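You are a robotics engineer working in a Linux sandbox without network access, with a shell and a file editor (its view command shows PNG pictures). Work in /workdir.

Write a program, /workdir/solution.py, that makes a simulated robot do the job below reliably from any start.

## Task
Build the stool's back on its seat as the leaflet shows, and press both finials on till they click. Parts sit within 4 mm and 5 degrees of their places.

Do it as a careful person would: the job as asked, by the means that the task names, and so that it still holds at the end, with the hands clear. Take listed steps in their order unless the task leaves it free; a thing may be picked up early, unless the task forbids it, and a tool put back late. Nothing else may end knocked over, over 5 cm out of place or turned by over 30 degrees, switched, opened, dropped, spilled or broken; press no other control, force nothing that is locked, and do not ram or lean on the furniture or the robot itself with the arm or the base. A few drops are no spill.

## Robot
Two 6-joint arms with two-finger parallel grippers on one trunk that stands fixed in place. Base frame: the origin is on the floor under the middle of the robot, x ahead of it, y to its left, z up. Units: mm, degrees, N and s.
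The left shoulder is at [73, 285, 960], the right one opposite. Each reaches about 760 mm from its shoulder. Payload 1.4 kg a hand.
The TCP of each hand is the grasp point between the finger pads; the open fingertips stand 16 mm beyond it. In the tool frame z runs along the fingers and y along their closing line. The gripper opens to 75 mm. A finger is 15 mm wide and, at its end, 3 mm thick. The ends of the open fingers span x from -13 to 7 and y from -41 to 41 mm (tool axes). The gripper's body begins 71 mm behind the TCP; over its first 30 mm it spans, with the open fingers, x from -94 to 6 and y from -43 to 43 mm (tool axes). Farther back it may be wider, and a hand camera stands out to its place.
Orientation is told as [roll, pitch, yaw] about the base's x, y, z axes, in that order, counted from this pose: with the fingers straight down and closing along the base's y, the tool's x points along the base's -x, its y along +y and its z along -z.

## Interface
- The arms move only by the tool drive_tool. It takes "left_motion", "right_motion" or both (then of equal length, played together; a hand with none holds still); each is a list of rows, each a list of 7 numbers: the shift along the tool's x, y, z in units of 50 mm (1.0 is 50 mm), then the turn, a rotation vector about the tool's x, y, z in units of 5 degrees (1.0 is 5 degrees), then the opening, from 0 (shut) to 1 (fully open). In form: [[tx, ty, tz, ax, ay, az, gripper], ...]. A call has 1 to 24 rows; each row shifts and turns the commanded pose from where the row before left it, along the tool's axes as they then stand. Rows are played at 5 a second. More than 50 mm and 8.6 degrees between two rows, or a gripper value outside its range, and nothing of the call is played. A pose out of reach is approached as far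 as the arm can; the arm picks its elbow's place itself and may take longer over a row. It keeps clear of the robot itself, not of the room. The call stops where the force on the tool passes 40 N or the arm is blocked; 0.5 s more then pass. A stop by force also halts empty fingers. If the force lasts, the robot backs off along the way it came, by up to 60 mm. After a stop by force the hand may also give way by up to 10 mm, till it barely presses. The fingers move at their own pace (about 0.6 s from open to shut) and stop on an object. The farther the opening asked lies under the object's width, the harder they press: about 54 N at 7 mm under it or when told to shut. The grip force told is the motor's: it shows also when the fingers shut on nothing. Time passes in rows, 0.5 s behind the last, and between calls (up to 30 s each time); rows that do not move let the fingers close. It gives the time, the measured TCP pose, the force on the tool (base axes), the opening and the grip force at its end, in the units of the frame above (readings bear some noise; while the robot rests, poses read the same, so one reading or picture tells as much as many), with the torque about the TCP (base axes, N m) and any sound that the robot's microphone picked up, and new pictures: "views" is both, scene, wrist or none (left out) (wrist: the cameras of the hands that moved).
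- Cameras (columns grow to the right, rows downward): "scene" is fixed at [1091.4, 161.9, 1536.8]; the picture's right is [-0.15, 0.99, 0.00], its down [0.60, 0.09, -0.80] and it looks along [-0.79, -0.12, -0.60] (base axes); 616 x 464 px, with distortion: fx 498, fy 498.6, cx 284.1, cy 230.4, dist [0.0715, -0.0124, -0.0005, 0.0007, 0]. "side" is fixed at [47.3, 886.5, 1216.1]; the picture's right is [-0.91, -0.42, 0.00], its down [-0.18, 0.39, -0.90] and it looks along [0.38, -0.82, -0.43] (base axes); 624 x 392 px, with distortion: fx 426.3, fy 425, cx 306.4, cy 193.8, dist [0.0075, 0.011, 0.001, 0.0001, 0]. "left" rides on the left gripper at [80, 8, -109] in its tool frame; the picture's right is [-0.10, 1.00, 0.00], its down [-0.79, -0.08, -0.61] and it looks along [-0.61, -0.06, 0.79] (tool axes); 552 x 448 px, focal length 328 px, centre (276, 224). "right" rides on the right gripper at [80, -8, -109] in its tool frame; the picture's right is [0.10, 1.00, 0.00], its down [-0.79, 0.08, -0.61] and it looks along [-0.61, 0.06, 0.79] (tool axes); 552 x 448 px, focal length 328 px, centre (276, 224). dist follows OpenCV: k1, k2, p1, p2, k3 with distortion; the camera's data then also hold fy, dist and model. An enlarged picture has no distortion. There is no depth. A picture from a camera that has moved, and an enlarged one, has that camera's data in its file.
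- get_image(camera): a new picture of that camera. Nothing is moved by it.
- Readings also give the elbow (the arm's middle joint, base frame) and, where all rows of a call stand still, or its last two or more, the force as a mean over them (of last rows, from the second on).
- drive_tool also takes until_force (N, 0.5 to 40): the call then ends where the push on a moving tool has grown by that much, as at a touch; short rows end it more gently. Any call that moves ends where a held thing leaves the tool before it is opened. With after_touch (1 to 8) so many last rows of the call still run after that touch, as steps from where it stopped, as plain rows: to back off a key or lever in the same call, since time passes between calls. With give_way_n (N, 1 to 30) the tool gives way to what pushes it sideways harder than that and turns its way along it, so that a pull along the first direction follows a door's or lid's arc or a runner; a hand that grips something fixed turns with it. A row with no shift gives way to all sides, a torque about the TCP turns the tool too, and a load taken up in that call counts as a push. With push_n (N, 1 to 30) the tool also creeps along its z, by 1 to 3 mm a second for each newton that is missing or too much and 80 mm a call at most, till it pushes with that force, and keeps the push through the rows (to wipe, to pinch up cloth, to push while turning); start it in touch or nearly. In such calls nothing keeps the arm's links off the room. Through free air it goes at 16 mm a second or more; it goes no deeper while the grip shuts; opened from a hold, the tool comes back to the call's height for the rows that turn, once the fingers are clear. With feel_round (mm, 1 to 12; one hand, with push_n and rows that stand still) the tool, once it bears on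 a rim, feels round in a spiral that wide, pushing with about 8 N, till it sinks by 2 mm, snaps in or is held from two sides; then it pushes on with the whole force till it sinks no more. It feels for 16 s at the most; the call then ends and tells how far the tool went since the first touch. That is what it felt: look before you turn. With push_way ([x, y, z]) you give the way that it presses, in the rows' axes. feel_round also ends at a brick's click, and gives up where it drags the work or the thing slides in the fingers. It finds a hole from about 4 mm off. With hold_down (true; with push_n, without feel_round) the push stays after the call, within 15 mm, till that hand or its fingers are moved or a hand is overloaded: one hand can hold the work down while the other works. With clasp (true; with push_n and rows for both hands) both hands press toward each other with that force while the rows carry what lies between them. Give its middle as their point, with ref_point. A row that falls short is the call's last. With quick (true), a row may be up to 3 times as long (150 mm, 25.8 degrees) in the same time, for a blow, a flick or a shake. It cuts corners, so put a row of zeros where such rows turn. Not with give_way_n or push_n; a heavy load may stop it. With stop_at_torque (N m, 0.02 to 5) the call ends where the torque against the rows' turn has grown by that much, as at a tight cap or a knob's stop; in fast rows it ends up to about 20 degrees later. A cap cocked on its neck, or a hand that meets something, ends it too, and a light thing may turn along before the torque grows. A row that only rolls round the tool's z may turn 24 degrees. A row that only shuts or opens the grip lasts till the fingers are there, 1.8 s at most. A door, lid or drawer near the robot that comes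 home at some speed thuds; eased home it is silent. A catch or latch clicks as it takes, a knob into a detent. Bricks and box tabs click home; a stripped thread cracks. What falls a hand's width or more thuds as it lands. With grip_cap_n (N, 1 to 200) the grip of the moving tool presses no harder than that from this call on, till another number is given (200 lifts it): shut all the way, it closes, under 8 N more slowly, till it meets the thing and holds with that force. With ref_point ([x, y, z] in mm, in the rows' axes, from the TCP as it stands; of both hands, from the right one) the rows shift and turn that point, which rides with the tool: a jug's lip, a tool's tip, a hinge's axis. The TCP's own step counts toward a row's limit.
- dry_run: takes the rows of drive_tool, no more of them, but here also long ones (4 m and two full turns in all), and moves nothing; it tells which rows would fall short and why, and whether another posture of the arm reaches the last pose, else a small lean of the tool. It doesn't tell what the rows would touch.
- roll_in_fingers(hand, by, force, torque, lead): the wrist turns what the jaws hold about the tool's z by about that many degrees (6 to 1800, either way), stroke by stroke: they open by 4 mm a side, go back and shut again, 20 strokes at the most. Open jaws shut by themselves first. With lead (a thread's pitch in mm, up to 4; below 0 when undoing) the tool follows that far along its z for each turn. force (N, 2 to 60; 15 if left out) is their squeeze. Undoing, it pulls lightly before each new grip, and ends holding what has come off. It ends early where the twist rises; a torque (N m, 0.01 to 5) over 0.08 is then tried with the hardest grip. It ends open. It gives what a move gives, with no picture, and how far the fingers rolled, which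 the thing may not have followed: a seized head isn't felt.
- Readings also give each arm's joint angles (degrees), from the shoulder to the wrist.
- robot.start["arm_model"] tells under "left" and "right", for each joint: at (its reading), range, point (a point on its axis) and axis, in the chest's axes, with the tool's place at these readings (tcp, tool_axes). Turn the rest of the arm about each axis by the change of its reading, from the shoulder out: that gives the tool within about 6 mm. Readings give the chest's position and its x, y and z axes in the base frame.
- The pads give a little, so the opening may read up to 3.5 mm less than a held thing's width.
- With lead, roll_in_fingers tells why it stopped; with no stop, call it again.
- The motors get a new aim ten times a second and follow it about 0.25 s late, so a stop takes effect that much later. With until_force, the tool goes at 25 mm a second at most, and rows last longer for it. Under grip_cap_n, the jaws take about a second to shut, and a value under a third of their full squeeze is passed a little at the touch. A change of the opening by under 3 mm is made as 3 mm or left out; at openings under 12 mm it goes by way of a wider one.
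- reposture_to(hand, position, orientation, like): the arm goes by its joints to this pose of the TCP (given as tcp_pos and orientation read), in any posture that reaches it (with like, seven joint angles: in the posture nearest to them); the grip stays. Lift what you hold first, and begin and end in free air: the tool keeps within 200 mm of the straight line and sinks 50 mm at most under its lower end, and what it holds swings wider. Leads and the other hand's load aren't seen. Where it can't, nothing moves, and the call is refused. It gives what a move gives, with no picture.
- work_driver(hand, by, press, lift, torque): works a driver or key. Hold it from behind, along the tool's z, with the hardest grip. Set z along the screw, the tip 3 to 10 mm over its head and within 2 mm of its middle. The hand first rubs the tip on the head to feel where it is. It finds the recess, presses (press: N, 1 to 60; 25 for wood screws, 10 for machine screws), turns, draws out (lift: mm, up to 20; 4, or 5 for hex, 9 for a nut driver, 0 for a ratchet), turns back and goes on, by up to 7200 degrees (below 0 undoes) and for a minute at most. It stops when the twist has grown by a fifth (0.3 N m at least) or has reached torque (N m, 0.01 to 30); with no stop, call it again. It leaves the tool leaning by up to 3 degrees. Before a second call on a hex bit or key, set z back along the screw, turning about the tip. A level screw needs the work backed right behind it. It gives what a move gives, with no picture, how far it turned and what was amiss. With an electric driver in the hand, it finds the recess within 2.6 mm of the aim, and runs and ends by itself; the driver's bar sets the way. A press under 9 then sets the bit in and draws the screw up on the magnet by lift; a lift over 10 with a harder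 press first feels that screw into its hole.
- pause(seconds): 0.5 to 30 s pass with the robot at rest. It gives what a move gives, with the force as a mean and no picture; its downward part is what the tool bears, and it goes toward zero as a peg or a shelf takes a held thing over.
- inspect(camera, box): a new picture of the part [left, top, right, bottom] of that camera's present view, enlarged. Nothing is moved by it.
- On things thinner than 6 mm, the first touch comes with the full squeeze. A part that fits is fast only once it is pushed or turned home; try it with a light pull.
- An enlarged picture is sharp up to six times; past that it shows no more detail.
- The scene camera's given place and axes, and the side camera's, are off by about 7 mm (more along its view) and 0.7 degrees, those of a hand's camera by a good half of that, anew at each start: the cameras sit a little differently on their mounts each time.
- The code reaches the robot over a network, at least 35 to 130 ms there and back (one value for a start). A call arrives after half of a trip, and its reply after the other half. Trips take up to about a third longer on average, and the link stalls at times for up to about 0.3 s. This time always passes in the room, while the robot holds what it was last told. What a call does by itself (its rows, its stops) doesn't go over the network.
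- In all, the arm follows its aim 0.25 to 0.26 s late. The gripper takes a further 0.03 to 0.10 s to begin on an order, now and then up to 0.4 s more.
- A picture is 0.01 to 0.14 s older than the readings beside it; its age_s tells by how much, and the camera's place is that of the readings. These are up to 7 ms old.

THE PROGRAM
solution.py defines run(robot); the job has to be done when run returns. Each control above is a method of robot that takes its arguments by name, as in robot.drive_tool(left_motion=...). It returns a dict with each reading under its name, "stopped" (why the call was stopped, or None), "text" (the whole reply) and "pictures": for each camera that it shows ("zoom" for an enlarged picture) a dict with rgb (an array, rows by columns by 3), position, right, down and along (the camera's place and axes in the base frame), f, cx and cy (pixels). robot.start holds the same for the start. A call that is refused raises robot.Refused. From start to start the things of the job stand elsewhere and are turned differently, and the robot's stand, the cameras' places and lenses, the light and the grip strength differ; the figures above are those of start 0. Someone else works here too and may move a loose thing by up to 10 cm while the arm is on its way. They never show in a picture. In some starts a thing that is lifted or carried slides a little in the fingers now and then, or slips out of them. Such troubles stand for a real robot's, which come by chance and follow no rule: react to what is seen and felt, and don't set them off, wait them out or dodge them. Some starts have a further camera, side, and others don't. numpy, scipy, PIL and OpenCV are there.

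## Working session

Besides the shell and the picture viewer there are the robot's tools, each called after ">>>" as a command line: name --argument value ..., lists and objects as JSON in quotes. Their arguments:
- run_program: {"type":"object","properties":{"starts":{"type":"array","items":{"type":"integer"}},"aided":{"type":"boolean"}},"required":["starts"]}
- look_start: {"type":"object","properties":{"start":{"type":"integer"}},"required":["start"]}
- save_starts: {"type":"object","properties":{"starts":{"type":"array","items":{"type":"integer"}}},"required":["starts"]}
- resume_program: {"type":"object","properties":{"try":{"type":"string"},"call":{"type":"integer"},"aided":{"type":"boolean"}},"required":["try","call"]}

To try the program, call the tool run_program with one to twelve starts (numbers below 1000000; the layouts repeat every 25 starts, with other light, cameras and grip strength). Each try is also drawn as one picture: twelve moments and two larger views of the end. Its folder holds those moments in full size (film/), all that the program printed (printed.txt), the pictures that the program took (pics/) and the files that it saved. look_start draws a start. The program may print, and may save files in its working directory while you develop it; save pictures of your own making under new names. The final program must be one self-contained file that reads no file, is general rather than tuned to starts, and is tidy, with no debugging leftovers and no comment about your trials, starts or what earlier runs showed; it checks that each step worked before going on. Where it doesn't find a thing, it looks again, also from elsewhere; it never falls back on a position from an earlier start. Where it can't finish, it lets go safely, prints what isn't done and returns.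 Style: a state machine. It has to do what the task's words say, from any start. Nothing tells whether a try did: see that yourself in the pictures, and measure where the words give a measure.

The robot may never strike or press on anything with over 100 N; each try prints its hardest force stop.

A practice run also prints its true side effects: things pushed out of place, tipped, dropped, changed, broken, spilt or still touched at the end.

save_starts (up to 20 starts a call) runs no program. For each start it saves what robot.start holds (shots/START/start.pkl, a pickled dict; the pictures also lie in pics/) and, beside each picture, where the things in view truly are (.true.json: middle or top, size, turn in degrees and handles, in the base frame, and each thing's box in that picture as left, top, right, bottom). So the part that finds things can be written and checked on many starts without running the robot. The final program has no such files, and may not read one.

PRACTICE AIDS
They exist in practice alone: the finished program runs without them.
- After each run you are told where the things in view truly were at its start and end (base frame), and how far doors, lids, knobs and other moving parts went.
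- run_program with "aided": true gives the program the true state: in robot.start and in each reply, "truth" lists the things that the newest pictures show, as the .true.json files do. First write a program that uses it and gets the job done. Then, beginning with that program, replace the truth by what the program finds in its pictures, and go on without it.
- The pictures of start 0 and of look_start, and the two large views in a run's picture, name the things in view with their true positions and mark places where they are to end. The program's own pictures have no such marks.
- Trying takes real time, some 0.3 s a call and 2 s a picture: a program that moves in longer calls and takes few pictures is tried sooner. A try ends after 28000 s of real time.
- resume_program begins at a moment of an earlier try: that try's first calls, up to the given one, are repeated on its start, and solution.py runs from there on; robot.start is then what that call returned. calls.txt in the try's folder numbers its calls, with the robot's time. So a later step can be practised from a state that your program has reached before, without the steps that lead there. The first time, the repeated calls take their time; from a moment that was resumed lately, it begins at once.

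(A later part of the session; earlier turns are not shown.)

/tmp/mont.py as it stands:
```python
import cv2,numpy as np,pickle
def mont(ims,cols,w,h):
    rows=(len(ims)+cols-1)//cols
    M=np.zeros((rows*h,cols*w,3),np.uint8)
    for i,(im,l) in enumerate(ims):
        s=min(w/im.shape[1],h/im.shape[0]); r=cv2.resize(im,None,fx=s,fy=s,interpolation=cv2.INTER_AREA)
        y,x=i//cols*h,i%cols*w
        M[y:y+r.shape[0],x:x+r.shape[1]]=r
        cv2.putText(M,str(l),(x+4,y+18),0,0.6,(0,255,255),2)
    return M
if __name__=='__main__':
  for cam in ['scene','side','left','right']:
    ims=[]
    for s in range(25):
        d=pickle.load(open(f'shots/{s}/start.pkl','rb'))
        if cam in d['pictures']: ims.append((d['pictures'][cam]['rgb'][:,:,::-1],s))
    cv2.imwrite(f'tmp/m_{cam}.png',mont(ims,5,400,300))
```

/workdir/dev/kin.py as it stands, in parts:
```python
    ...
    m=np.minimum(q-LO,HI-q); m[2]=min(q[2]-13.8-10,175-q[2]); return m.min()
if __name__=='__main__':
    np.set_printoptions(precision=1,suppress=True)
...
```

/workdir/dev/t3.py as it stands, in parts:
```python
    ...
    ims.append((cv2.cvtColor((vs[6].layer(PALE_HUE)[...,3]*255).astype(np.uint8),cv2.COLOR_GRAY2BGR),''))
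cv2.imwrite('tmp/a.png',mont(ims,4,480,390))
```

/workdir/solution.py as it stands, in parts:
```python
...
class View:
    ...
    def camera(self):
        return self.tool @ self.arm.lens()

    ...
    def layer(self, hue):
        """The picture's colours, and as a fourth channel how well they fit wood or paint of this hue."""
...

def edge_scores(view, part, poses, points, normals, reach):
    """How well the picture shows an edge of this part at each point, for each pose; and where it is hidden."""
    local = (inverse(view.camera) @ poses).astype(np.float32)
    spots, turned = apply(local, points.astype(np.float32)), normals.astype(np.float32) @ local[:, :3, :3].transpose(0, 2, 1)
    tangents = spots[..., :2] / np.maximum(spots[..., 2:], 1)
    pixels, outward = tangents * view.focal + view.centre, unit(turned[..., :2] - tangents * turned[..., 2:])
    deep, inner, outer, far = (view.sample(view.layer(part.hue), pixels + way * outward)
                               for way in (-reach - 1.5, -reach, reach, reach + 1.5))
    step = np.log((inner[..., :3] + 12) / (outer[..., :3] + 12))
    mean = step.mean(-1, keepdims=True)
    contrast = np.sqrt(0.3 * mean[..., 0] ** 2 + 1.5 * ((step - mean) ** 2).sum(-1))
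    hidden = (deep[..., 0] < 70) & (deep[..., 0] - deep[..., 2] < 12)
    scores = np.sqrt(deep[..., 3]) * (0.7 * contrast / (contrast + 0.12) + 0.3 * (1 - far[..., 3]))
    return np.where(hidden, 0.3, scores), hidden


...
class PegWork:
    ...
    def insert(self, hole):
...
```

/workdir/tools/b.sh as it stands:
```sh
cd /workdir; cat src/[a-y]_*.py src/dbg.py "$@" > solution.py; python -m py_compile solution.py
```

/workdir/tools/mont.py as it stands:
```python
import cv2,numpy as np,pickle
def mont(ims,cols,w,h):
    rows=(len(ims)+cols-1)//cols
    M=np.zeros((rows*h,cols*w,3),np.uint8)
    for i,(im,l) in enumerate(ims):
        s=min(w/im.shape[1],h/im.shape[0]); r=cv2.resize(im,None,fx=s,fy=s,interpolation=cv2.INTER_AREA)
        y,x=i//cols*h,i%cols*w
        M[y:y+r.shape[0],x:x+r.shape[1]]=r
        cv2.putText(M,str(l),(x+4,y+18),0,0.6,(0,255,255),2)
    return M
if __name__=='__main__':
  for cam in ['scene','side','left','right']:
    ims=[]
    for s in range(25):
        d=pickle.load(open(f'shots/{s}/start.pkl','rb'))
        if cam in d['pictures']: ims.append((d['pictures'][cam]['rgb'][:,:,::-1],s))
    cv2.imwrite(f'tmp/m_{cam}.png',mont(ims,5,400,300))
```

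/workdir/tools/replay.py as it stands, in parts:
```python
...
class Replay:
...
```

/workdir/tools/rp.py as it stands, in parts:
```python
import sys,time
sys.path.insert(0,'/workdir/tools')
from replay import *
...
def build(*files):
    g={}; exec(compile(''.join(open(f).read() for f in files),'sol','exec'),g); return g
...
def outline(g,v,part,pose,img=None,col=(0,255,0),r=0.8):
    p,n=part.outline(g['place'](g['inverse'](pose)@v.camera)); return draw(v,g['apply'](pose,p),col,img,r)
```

```bash
cd /workdir; cat > tools/fits.py <<'E'
"""fits.py RUN exp.py first last [cols]: replay and draw the fits between two call numbers"""
import sys,json,io,contextlib; sys.path.insert(0,'/workdir/tools')
from rp import *
def replay(D,exp,upto=10**9,quiet=True,own=False):
    g=build(D+'/solution.py') if own else build(*sorted(glob.glob('src/[a-y]_*.py')),'src/dbg.py',exp); g['KEEP']=True
    with contextlib.redirect_stdout(io.StringIO() if quiet else sys.stdout):
        try: g['run'](Replay(D,upto))
        except End as e: print(e)
    return g
def pics(g,sel,crop=True,like=False):
    ims=[]
    for part,views,pose,r,n,cams in g['FITS']:
        if not sel(n): continue
        for v,cam in zip(views,cams):
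            p,nr=part.outline(g['place'](g['inverse'](r[0])@cam)); u=g['rays'](cam,g['apply'](r[0],p))*v.focal+v.centre
            sc,hid=g['edge_scores'](v,part,(v.camera@g['inverse'](cam)@r[0])[None],p,nr,1.3)
            H,W=v.rgb.shape[:2]; lo=np.clip(u.min(0)-25,0,[W-20,H-20]); hi=np.clip(u.max(0)+25,20,[W,H]); c=(lo+hi)/2; s=max(hi-lo); k=448/s
            M=np.array([[k,0,224-k*c[0]],[0,k,224-k*c[1]]])
            src=v.rgb[:,:,::-1] if not like else cv2.cvtColor((v.layer(part.hue)[...,3]*255).astype(np.uint8),cv2.COLOR_GRAY2BGR)
            im=cv2.warpAffine(np.ascontiguousarray(src),M,(448,448))
            for x,a,h in zip(u@M[:,:2].T+M[:,2],sc[0],hid[0]): cv2.circle(im,tuple((x*16).clip(-1e5,1e5).astype(int).tolist()),14,(255,0,0) if h else (0,255,0) if a>.45 else (0,0,255),-1,cv2.LINE_AA,4)
            ims.append((im[::-1,::-1].copy(),'#%d %s %.2f'%(n,v.arm.name[0],r[1])))
    return ims
if __name__=='__main__':
    a,b=int(sys.argv[3]),int(sys.argv[4]); g=replay(sys.argv[1],sys.argv[2],b+1,own=sys.argv[2]=='own')
    ims=pics(g,lambda n:a<=n<=b); cv2.imwrite('tmp/a.png',mont(ims,4,448,448)); print(len(ims))
E
rm -f tmp/a.png; time python tools/fits.py runs/013_start13 own 66 93
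```

```text
11
real	0m17.472s
user	0m20.879s
sys	0m2.300s
```

View /workdir/tmp/a.png

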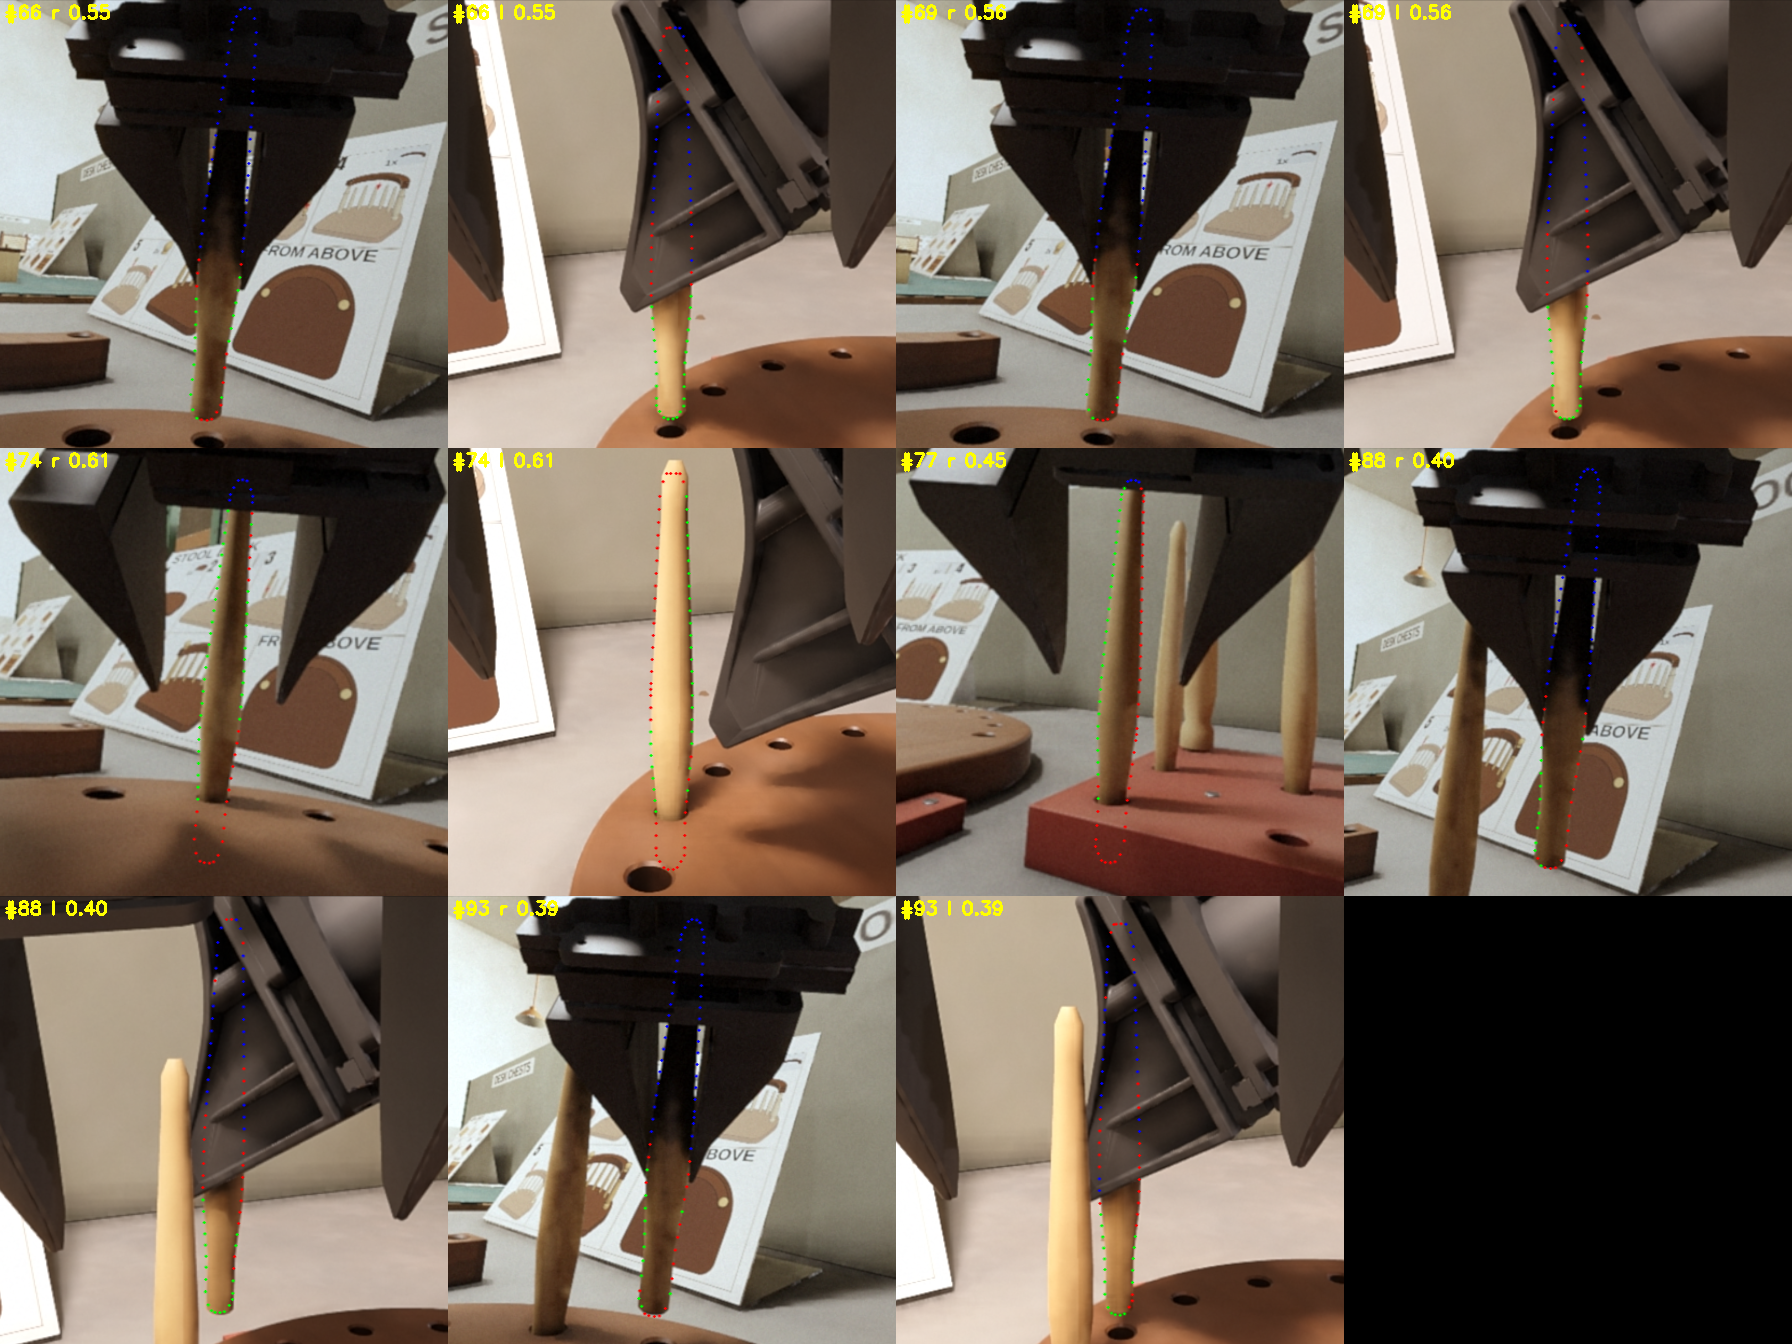

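```bash
cd /workdir; ls; wc -l src/*; cat src/a_arm.py
```

```text
__pycache__
dev
pics
runs
shots
solution.py
src
start0
tmp
tools
  383 src/a_arm.py
  216 src/b_see.py
  134 src/c_parts.py
   96 src/d_job.py
   41 src/dbg.py
  124 src/e_pegs.py
  994 total
"""Builds the stool's back: six spindles, two posts, the rail and two finials.

Places are in the seat's frame (mm, degrees): the origin is the middle of the arc of holes, on the
seat's top, and x points to the arc's crown. The holes also serve as the pattern on which each arm
learns how far its readings are off. Parts are found by fitting their outlines to the pictures of
the two hand cameras.
"""

import cv2
import numpy as np
from scipy.spatial.transform import Rotation


class Trouble(Exception):
    """A step did not work; the state machine decides what follows."""


# ---------------------------------------------------------------------------------------- geometry

UP = np.array([0.0, 0.0, 1.0])
CHANCE = np.random.default_rng(1)


def norm(vectors):
    return np.linalg.norm(vectors, axis=-1)


def unit(vectors):
    return vectors / (norm(vectors)[..., None] + 1e-12)


def heading(degrees):
    angle = np.radians(degrees)
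    return np.stack([np.cos(angle), np.sin(angle), 0 * angle], -1)


def bearing(vectors):
    return np.degrees(np.arctan2(vectors[..., 1], vectors[..., 0]))


def wrap(degrees):
    return (degrees + 180) % 360 - 180


def frame(origin=(0, 0, 0), turn=(0, 0, 0), axes=None):
    """4 x 4 poses from origins and either rotation vectors or axes (columns)."""
    if axes is None:
        turn = np.asarray(turn, float)
        axes = Rotation.from_rotvec(np.radians(turn.reshape(-1, 3))).as_matrix().reshape(turn.shape + (3,))
    origin = np.asarray(origin, float)
    pose = np.zeros(np.broadcast_shapes(origin.shape[:-1], axes.shape[:-2]) + (4, 4))
    pose[..., :3, :3], pose[..., :3, 3], pose[..., 3, 3] = axes, origin, 1
    return pose


def place(pose):
    return pose[..., :3, 3]


def turn_of(pose):
    return Rotation.from_matrix(pose[..., :3, :3]).as_rotvec(degrees=True)


def inverse(pose):
    return np.linalg.inv(pose)


def apply(pose, points):
    return points @ np.swapaxes(pose[..., :3, :3], -1, -2) + place(pose)[..., None, :]


def spun(yaw):
    return frame(turn=np.multiply.outer(yaw, UP))


def hand_pose(point, yaw, tilt):
    """The fingers point down, raised by tilt toward the heading yaw."""
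    return frame(point) @ spun(yaw) @ frame(turn=np.multiply.outer(180 - np.asarray(tilt), [0, 1, 0]))


def moved_balls(pose, balls):
    """Balls are rows of x, y, z and radius."""
    centres = apply(pose, balls[:, :3])
    return np.concatenate([centres, np.broadcast_to(balls[:, 3:], centres.shape[:-1] + (1,))], -1)


# -------------------------------------------------------------------------------------------- arms

JOINT_LOW = np.array([-148.0, -88, 17, -88, 2, -118])
JOINT_HIGH = np.array([173.0, 118, 175, 88, 178, 118])
FRICTION = np.array([0.22, 1.25, 0.65, 0.75, 0.55, 0.55])  # how far a sliding joint trails its aim
LEAST_SLIDE = np.array([0.55, 0.8, 0.8, 0.8, 0.9, 0.9])   # a way that surely takes up a joint's play
FULL_OPENING = 75.0
FINGERTIP = np.array([6.0, 0.0, 15.5])                    # the corner that the hand's camera sees
SHOULDERS = {"left": np.array([60.0, 300, 960]), "right": np.array([60.0, -300, 960])}
FIRST_LOOK = np.array([430.0, 50, 770])                   # the middle of the bench, in the base frame

# An arm's errors: joint zeros, its place, the camera's shift and turn, sag and play of the joints.
ZERO, SHIFT, LENS_SHIFT, LENS_TURN, SAG, PLAY = (slice(*ends) for ends in
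                                                 [(0, 6), (6, 9), (9, 12), (12, 15), (15, 18), (18, 24)])
ERROR_SPREAD = np.r_[[2.0] * 6, [18.0] * 3, [4.0] * 3, [0.45] * 3, 0.6, 0.6, 0.3, [0.08] * 6]
VIEW_SPREAD = np.r_[[0.08] * 6, [0.4] * 3, np.zeros(15)]  # what changes from picture to picture
USUAL_PLAY = -np.array([0.1, 0.05, 0.0, 0.05, 0.1, 0.1])

FINGER_SHAPE = np.array([  # x, z and thickness, in the tool's frame
    [3, 13, 4], [-3, 13, 4], [-9, 7, 4], [3, 2, 5], [-15, -3, 5], [2, -12, 7], [-10, -15, 7], [-24, -17, 7],
    [0, -28, 12], [-18, -32, 12], [-35, -32, 11], [-2, -45, 17], [-25, -50, 17], [-50, -50, 15],
    [-4, -61, 21], [-30, -62, 21], [-55, -62, 21], [-78, -63, 18]], float)
PALM_BALLS = np.array([[x, y, -87, 18] for x in (-78, -44, -10) for y in (-30, 0, 30)]
                      + [[-44, 0, -125, 32], [-44, 0, -160, 36], [-85, 0, -175, 40]], float)


def chain(side, joints):
    """The tool's pose and the shoulder, elbow and wrist, measured from the arm's foot."""
    q = np.moveaxis(np.radians(joints), -1, 0)[..., None]
    out = heading(joints[..., 0] * side)
    across = np.cross(UP, out)

    def pitched(angle):
        return np.sin(angle) * out + np.cos(angle) * UP

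    shoulder = 20 * out
    elbow = shoulder + 264 * pitched(q[1])
    wrist = elbow + 245 * pitched(q[1] + q[2]) + 60 * pitched(q[1] + q[2] - np.pi / 2)
    pitch = q[1] + q[2] + q[3]
    under = pitched(pitch + np.pi / 2)
    z = np.sin(q[4]) * pitched(pitch) + side * np.cos(q[4]) * across
    x = np.cos(q[5]) * under + side * np.sin(q[5]) * np.cross(z, under)
    tcp = wrist + 74 * pitched(pitch) + 166.3 * z + 44 * x
    return frame(tcp, axes=np.stack([x, np.cross(z, x), z], -1)), (shoulder, elbow, wrist)


def unchain(side, pose):
    """Joint angles for poses measured from the arm's foot; NaN where they are out of reach."""
    x, z = pose[..., :3, 0], pose[..., :3, 2]
    knuckle = place(pose) - 166.3 * z - 44 * x
    out = heading(bearing(knuckle))
    pitch = np.arctan2((z * out).sum(-1), z[..., 2]) % (2 * np.pi)
    reach = (knuckle * out).sum(-1) - 20 - 74 * np.sin(pitch)
    rise = knuckle[..., 2] - 74 * np.cos(pitch)
    forearm = np.hypot(245, 60)
    with np.errstate(invalid="ignore"):
        bend = np.arccos((reach ** 2 + rise ** 2 - 264 ** 2 - forearm ** 2) / (2 * 264 * forearm))
    lift = np.arctan2(reach, rise) - np.arctan2(forearm * np.sin(bend), 264 + forearm * np.cos(bend))
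    elbow = bend + np.arctan2(60, 245)
    under = np.cos(pitch)[..., None] * out - np.sin(pitch)[..., None] * UP
    swivel = np.arccos(np.clip(side * (z * np.cross(UP, out)).sum(-1), -1, 1))
    roll = np.arctan2((x * np.cross(z, under)).sum(-1), (x * under).sum(-1))
    swing = np.radians(bearing(out))
    return np.degrees(np.stack([swing * side, lift, elbow, pitch - lift - elbow, swivel, roll * side], -1))


def room(joints):
    """Degrees left to the nearest joint limit; negative where the pose is out of reach."""
    return np.nan_to_num(np.minimum(joints - JOINT_LOW, JOINT_HIGH - joints).min(-1), nan=-99)


def weight_on(joints):
    """The share of their greatest load that the three pitching joints bear."""
    levers = np.sin(np.radians(np.cumsum(joints[..., 1:4], -1)))
    return levers @ np.array([[0.46, 0, 0], [0.4, 0.75, 0], [0.14, 0.25, 1]])


def read_pose(reply, name):
    axes = Rotation.from_euler("xyz", reply[name + "_orientation"], degrees=True).as_matrix()
    return frame(reply[name + "_tcp_pos"], axes=axes * [-1, 1, -1])


def picture_pose(picture):
    axes = np.array([picture["right"], picture["down"], picture["along"]]).T
    return frame(picture["position"], axes=Rotation.from_matrix(axes).as_matrix())


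class Arm:
    """One arm: what it reads, how far that is off, and its motions, which are planned in joint angles."""

    def __init__(self, robot, name):
        self.robot, self.name = robot, name
        self.side = 1 if name == "right" else -1
        self.mount = inverse(read_pose(robot.start, name)) @ picture_pose(robot.start["pictures"][name])
        self.expected = np.zeros(len(ERROR_SPREAD))
        self.expected[SHIFT], self.expected[PLAY] = SHOULDERS[name] - FIRST_LOOK, USUAL_PLAY
        self.spread = ERROR_SPREAD.copy()
        self.error, self.doubt = self.expected.copy(), np.diag(self.spread ** 2)
        self.sightings, self.white = [], np.ones(3)
        self.play, self.bias = np.zeros(6), np.zeros(6)
        self.load = np.zeros((0, 4))
        self.joints = None
        self.read(robot.start)
        self.aim, self.opening = self.joints, min(self.width, FULL_OPENING)

    def read(self, reply):
        joints = self.joints_at(read_pose(reply, self.name))
        if np.isnan(joints).any():
            joints = np.delete(np.array(reply[self.name + "_joint angles"], float), 2)
        if self.joints is not None:
            self.play = np.clip(self.play + (joints - self.joints) / 0.15, -1, 1)
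        self.joints, self.width, self.reply = joints, reply[self.name + "_width"], reply
        self.force = np.array(reply.get(self.name + "_mean force", reply[self.name + "_force"]))

    def joints_at(self, reading):
        return unchain(self.side, frame(-SHOULDERS[self.name]) @ reading)

    def true_joints(self, joints, play, error):
        sag = np.insert(weight_on(joints) * error[..., SAG], [0, 3, 3], 0, -1)
        return joints + error[..., ZERO] + sag + play * error[..., PLAY]

    def pose_at(self, joints, play=0, error=None):
        """The tool's true pose at these readings."""
        error = self.error if error is None else error
        return frame(error[..., SHIFT]) @ chain(self.side, self.true_joints(joints, play, error))[0]

    def lens(self, error=None):
        """The camera's true pose on the tool."""
        error = self.error if error is None else error
        return frame(turn=error[..., LENS_TURN]) @ frame(error[..., LENS_SHIFT]) @ self.mount

    @property
    def pose(self):
        return self.pose_at(self.joints, self.play)

    @property
    def foot(self):
        return self.error[SHIFT]

    def solve(self, pose):
        """The readings at which the tool truly has this pose."""
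        true = unchain(self.side, frame(-self.foot) @ pose)
        first = true - self.error[ZERO]
        return first + true - self.true_joints(first, 0, self.error)

    def line(self, start, end, step=8.0):
        """Joint angles along a straight way between two poses."""
        turn = turn_of(end @ inverse(start))
        count = int(max(norm(place(end) - place(start)) / step, norm(turn) / 3)) + 2
        shares = np.linspace(0, 1, count)[:, None]
        axes = frame(turn=shares * turn)[:, :3, :3] @ start[:3, :3]
        return self.solve(frame(place(start) + shares * (place(end) - place(start)), axes=axes))

    def balls(self, joints, opening=None):
        """The arm, the hand and what it holds, as balls."""
        x, z, thickness = FINGER_SHAPE.T
        y = ((self.opening if opening is None else opening) + thickness) / 2
        lens = place(self.lens()) + [3, 0, -4]
        stalk = [np.r_[lens + share * (np.array([-14, 0, -140]) - lens), 7] for share in (0.3, 0.55)]
        hand = np.vstack([np.c_[x, y, z, thickness / 2], np.c_[x, -y, z, thickness / 2], PALM_BALLS,
                          np.r_[lens, 17], *stalk, self.load])
        pose, (shoulder, elbow, wrist) = chain(self.side, self.true_joints(joints, 0, self.error))
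        links = np.stack([(shoulder + 2 * elbow) / 3] + [elbow + (wrist - elbow) * k / 5 for k in range(6)], -2)
        links = np.concatenate([links, np.full(links.shape[:-1] + (1,), 45.0)], -1)
        return np.concatenate([moved_balls(pose, hand), links], -2) + np.r_[self.foot, 0]

    def play_rows(self, aims, **options):
        """Sends joint aims, one a row, as the tool's own steps."""
        aims = np.clip(aims, JOINT_LOW + 0.5, JOINT_HIGH - 0.5)
        for first in range(0, len(aims), 24):
            part = aims[first:first + 24]
            poses = chain(self.side, np.vstack([self.aim, part]))[0]
            steps = inverse(poses[:-1]) @ poses[1:]
            rows = np.c_[place(steps) / 50, turn_of(steps) / 5, np.full(len(part), self.opening / FULL_OPENING)]
            self.read(self.robot.drive_tool(**{self.name + "_motion": rows.tolist()}, **options))
            self.aim = part[-1]
            if self.reply["stopped"]:
                self.aim = self.joints
                raise Trouble(f"the {self.name} arm was stopped: {self.reply['stopped']}")

    def paced(self, waypoints, speed):
        """Rows that pass the waypoints at up to speed (mm a row), easing in and out."""
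        dense = np.vstack([np.linspace(a, b, 12) for a, b in zip(waypoints[:-1], waypoints[1:])])
        poses = chain(self.side, dense)[0]
        steps = inverse(poses[:-1]) @ poses[1:]
        way = np.r_[0, np.cumsum(np.maximum(norm(place(steps)), 5.5 * norm(turn_of(steps))) + 1e-6)]
        count = int(way[-1] / speed) + 3
        paces = np.minimum(1, np.minimum(np.arange(count) + 1, count - np.arange(count)) / 3)
        marks = np.cumsum(paces) / paces.sum() * way[-1]
        return np.stack([np.interp(marks, way, column) for column in dense.T], -1)

    def drag(self, way):
        return self.bias + FRICTION * np.clip(way / 0.4, -1, 1)

    def sweep(self, waypoints, speed=38):
        """A quick move through free air."""
        ways = np.diff(np.vstack([self.joints, waypoints]), axis=0)
        rows = self.paced(np.vstack([self.aim, waypoints + self.bias + 0.6 * (self.drag(ways) - self.bias)]), speed)
        self.play_rows(rows)
        self.read(self.robot.pause(seconds=1.0))

    def glide(self, path, speed=10, **options):
        """A slow move that keeps close to its path, because the joints' friction is allowed for."""
        if room(path).min() < 1:
            raise Trouble(f"the {self.name} arm cannot reach along the way")
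        rows = self.paced(path, speed)
        ahead = np.vstack([rows[1:], rows[-1:]]) - np.vstack([path[:1], rows[:-1]])
        aims = rows + self.drag(ahead * len(rows) * 0.5)
        self.play_rows(np.vstack([self.paced(np.array([self.aim, aims[0]]), 30), aims[1:], aims[-1], aims[-1]]), **options)

    def glide_to(self, pose, speed=10, **options):
        self.glide(self.line(self.pose_at(self.joints), pose), speed, **options)

    def approach(self, pose, back, tolerance=1.0, point=(0, 0, 0), tries=3):
        """Comes to a pose from the offset back with all joints sliding, again till point (on the tool) is there."""
        goal, start = self.solve(pose), self.solve(frame(back) @ pose)
        if min(room(goal), room(start)) < 1:
            raise Trouble(f"the {self.name} arm cannot reach the place")
        way = np.where(goal - start > -0.3, 1, -1) * np.maximum(abs(goal - start), LEAST_SLIDE)
        for _ in range(tries):
            run_up = goal - way + self.drag(-way)
            slide = np.linspace(goal - way, goal, 7) + self.drag(way)
            self.play_rows(np.vstack([self.paced(np.array([self.aim, run_up]), 20), run_up, slide, slide[[-1, -1]]]))
            self.bias = self.bias + 0.8 * np.clip(goal - self.joints, -1.2, 1.2)
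            if norm(apply(self.pose_at(self.joints), np.array([point])) - apply(pose, np.array([point]))) < tolerance:
                break

    def grip(self, opening, **options):
        self.opening = opening
        self.play_rows(np.tile(self.aim, (3, 1)), **options)


class Space:
    """What stands in the arms' way, and ways round it."""

    MARGIN = 28.0

    def __init__(self, arms):
        self.arms, self.boxes, self.things = arms, {}, {}

    def clearance(self, arm, joints, opening=None, ignore=()):
        """For each set of joint angles, the gap between the arm and what is nearest."""
        balls = arm.balls(joints, opening)
        centres, gaps = balls[..., :3], np.full(balls.shape[:-1], 200.0)
        plinth = arm.foot - SHOULDERS[arm.name] + np.array([[-200, -480, 0], [145, 480, 895]])
        for low, high in [plinth] + [box for name, box in self.boxes.items() if name not in ignore]:
            outside = np.maximum(low - centres, centres - high)
            gaps = np.minimum(gaps, norm(np.maximum(outside, 0)) + np.minimum(outside.max(-1), 0))
        others = np.vstack([other.balls(other.joints) + [0, 0, 0, 8] for other in self.arms if other is not arm]
                           + [thing for name, thing in self.things.items() if name not in ignore]).astype(np.float32)
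        flat = centres.reshape(-1, 3).astype(np.float32)
        squares = (flat ** 2).sum(1)[:, None] + (others[:, :3] ** 2).sum(1) - 2 * flat @ others[:, :3].T
        nearest = (np.sqrt(np.maximum(squares, 0)) - others[:, 3]).min(1).reshape(gaps.shape)
        return (np.minimum(gaps, nearest) - balls[..., 3]).min(-1)

    def usable(self, arm, joints, gap, **options):
        """Which of these sets of joint angles are within the limits and keep the gap."""
        good = room(joints) > 4
        if good.any():
            good[good] = self.clearance(arm, joints[good], **options) > gap
        return good

    def route(self, arm, goal):
        """Waypoints to the goal: straight if that is clear, else the shortest clear detour."""
        ends = np.array([arm.joints, goal])
        poses, end_gaps = arm.pose_at(ends), self.clearance(arm, ends)

        def slack(vias):
            joints = arm.paced(np.vstack([ends[0], *vias, goal]), 22)
            from_ends = norm(place(arm.pose_at(joints))[:, None] - place(poses))
            need = np.minimum((end_gaps - 3 + 0.15 * from_ends).min(1), self.MARGIN)
            return (self.clearance(arm, joints) - need).min()

        def length(vias):
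            return (norm(np.diff(np.vstack([ends[0], *vias, goal]), axis=0) * [8, 8, 6, 3, 3, 1.5])).sum()

        detours = [np.zeros((0, 6))]
        for scale in (20, 40, 70, 100, 140, 180):
            for _ in range(30):
                shifts = scale * (CHANCE.normal(size=(2, 3)) * 0.35 + UP * CHANCE.uniform(0, 1.4, (2, 1)))
                shifts += unit(arm.foot - place(poses)) * scale * CHANCE.uniform(0, 1.2, (2, 1))
                vias = arm.solve(frame(shifts) @ poses)
                vias = vias[(room(vias) > 4) & (CHANCE.random(2) < 0.85)]
                detours += [vias] if len(vias) else []
        best = -np.inf, None
        for vias in sorted(detours, key=length):
            best = max(best, (slack(vias), vias), key=lambda pair: pair[0])
            if best[0] >= 0:
                break
        if best[0] < -0.6 * self.MARGIN:
            raise Trouble(f"the {arm.name} arm finds no clear way")
        return np.vstack([best[1], goal])

    def travel(self, arm, goal):
        if room(goal) < 1:
            raise Trouble(f"the {arm.name} arm cannot reach the place")
        arm.sweep(self.route(arm, goal))
```

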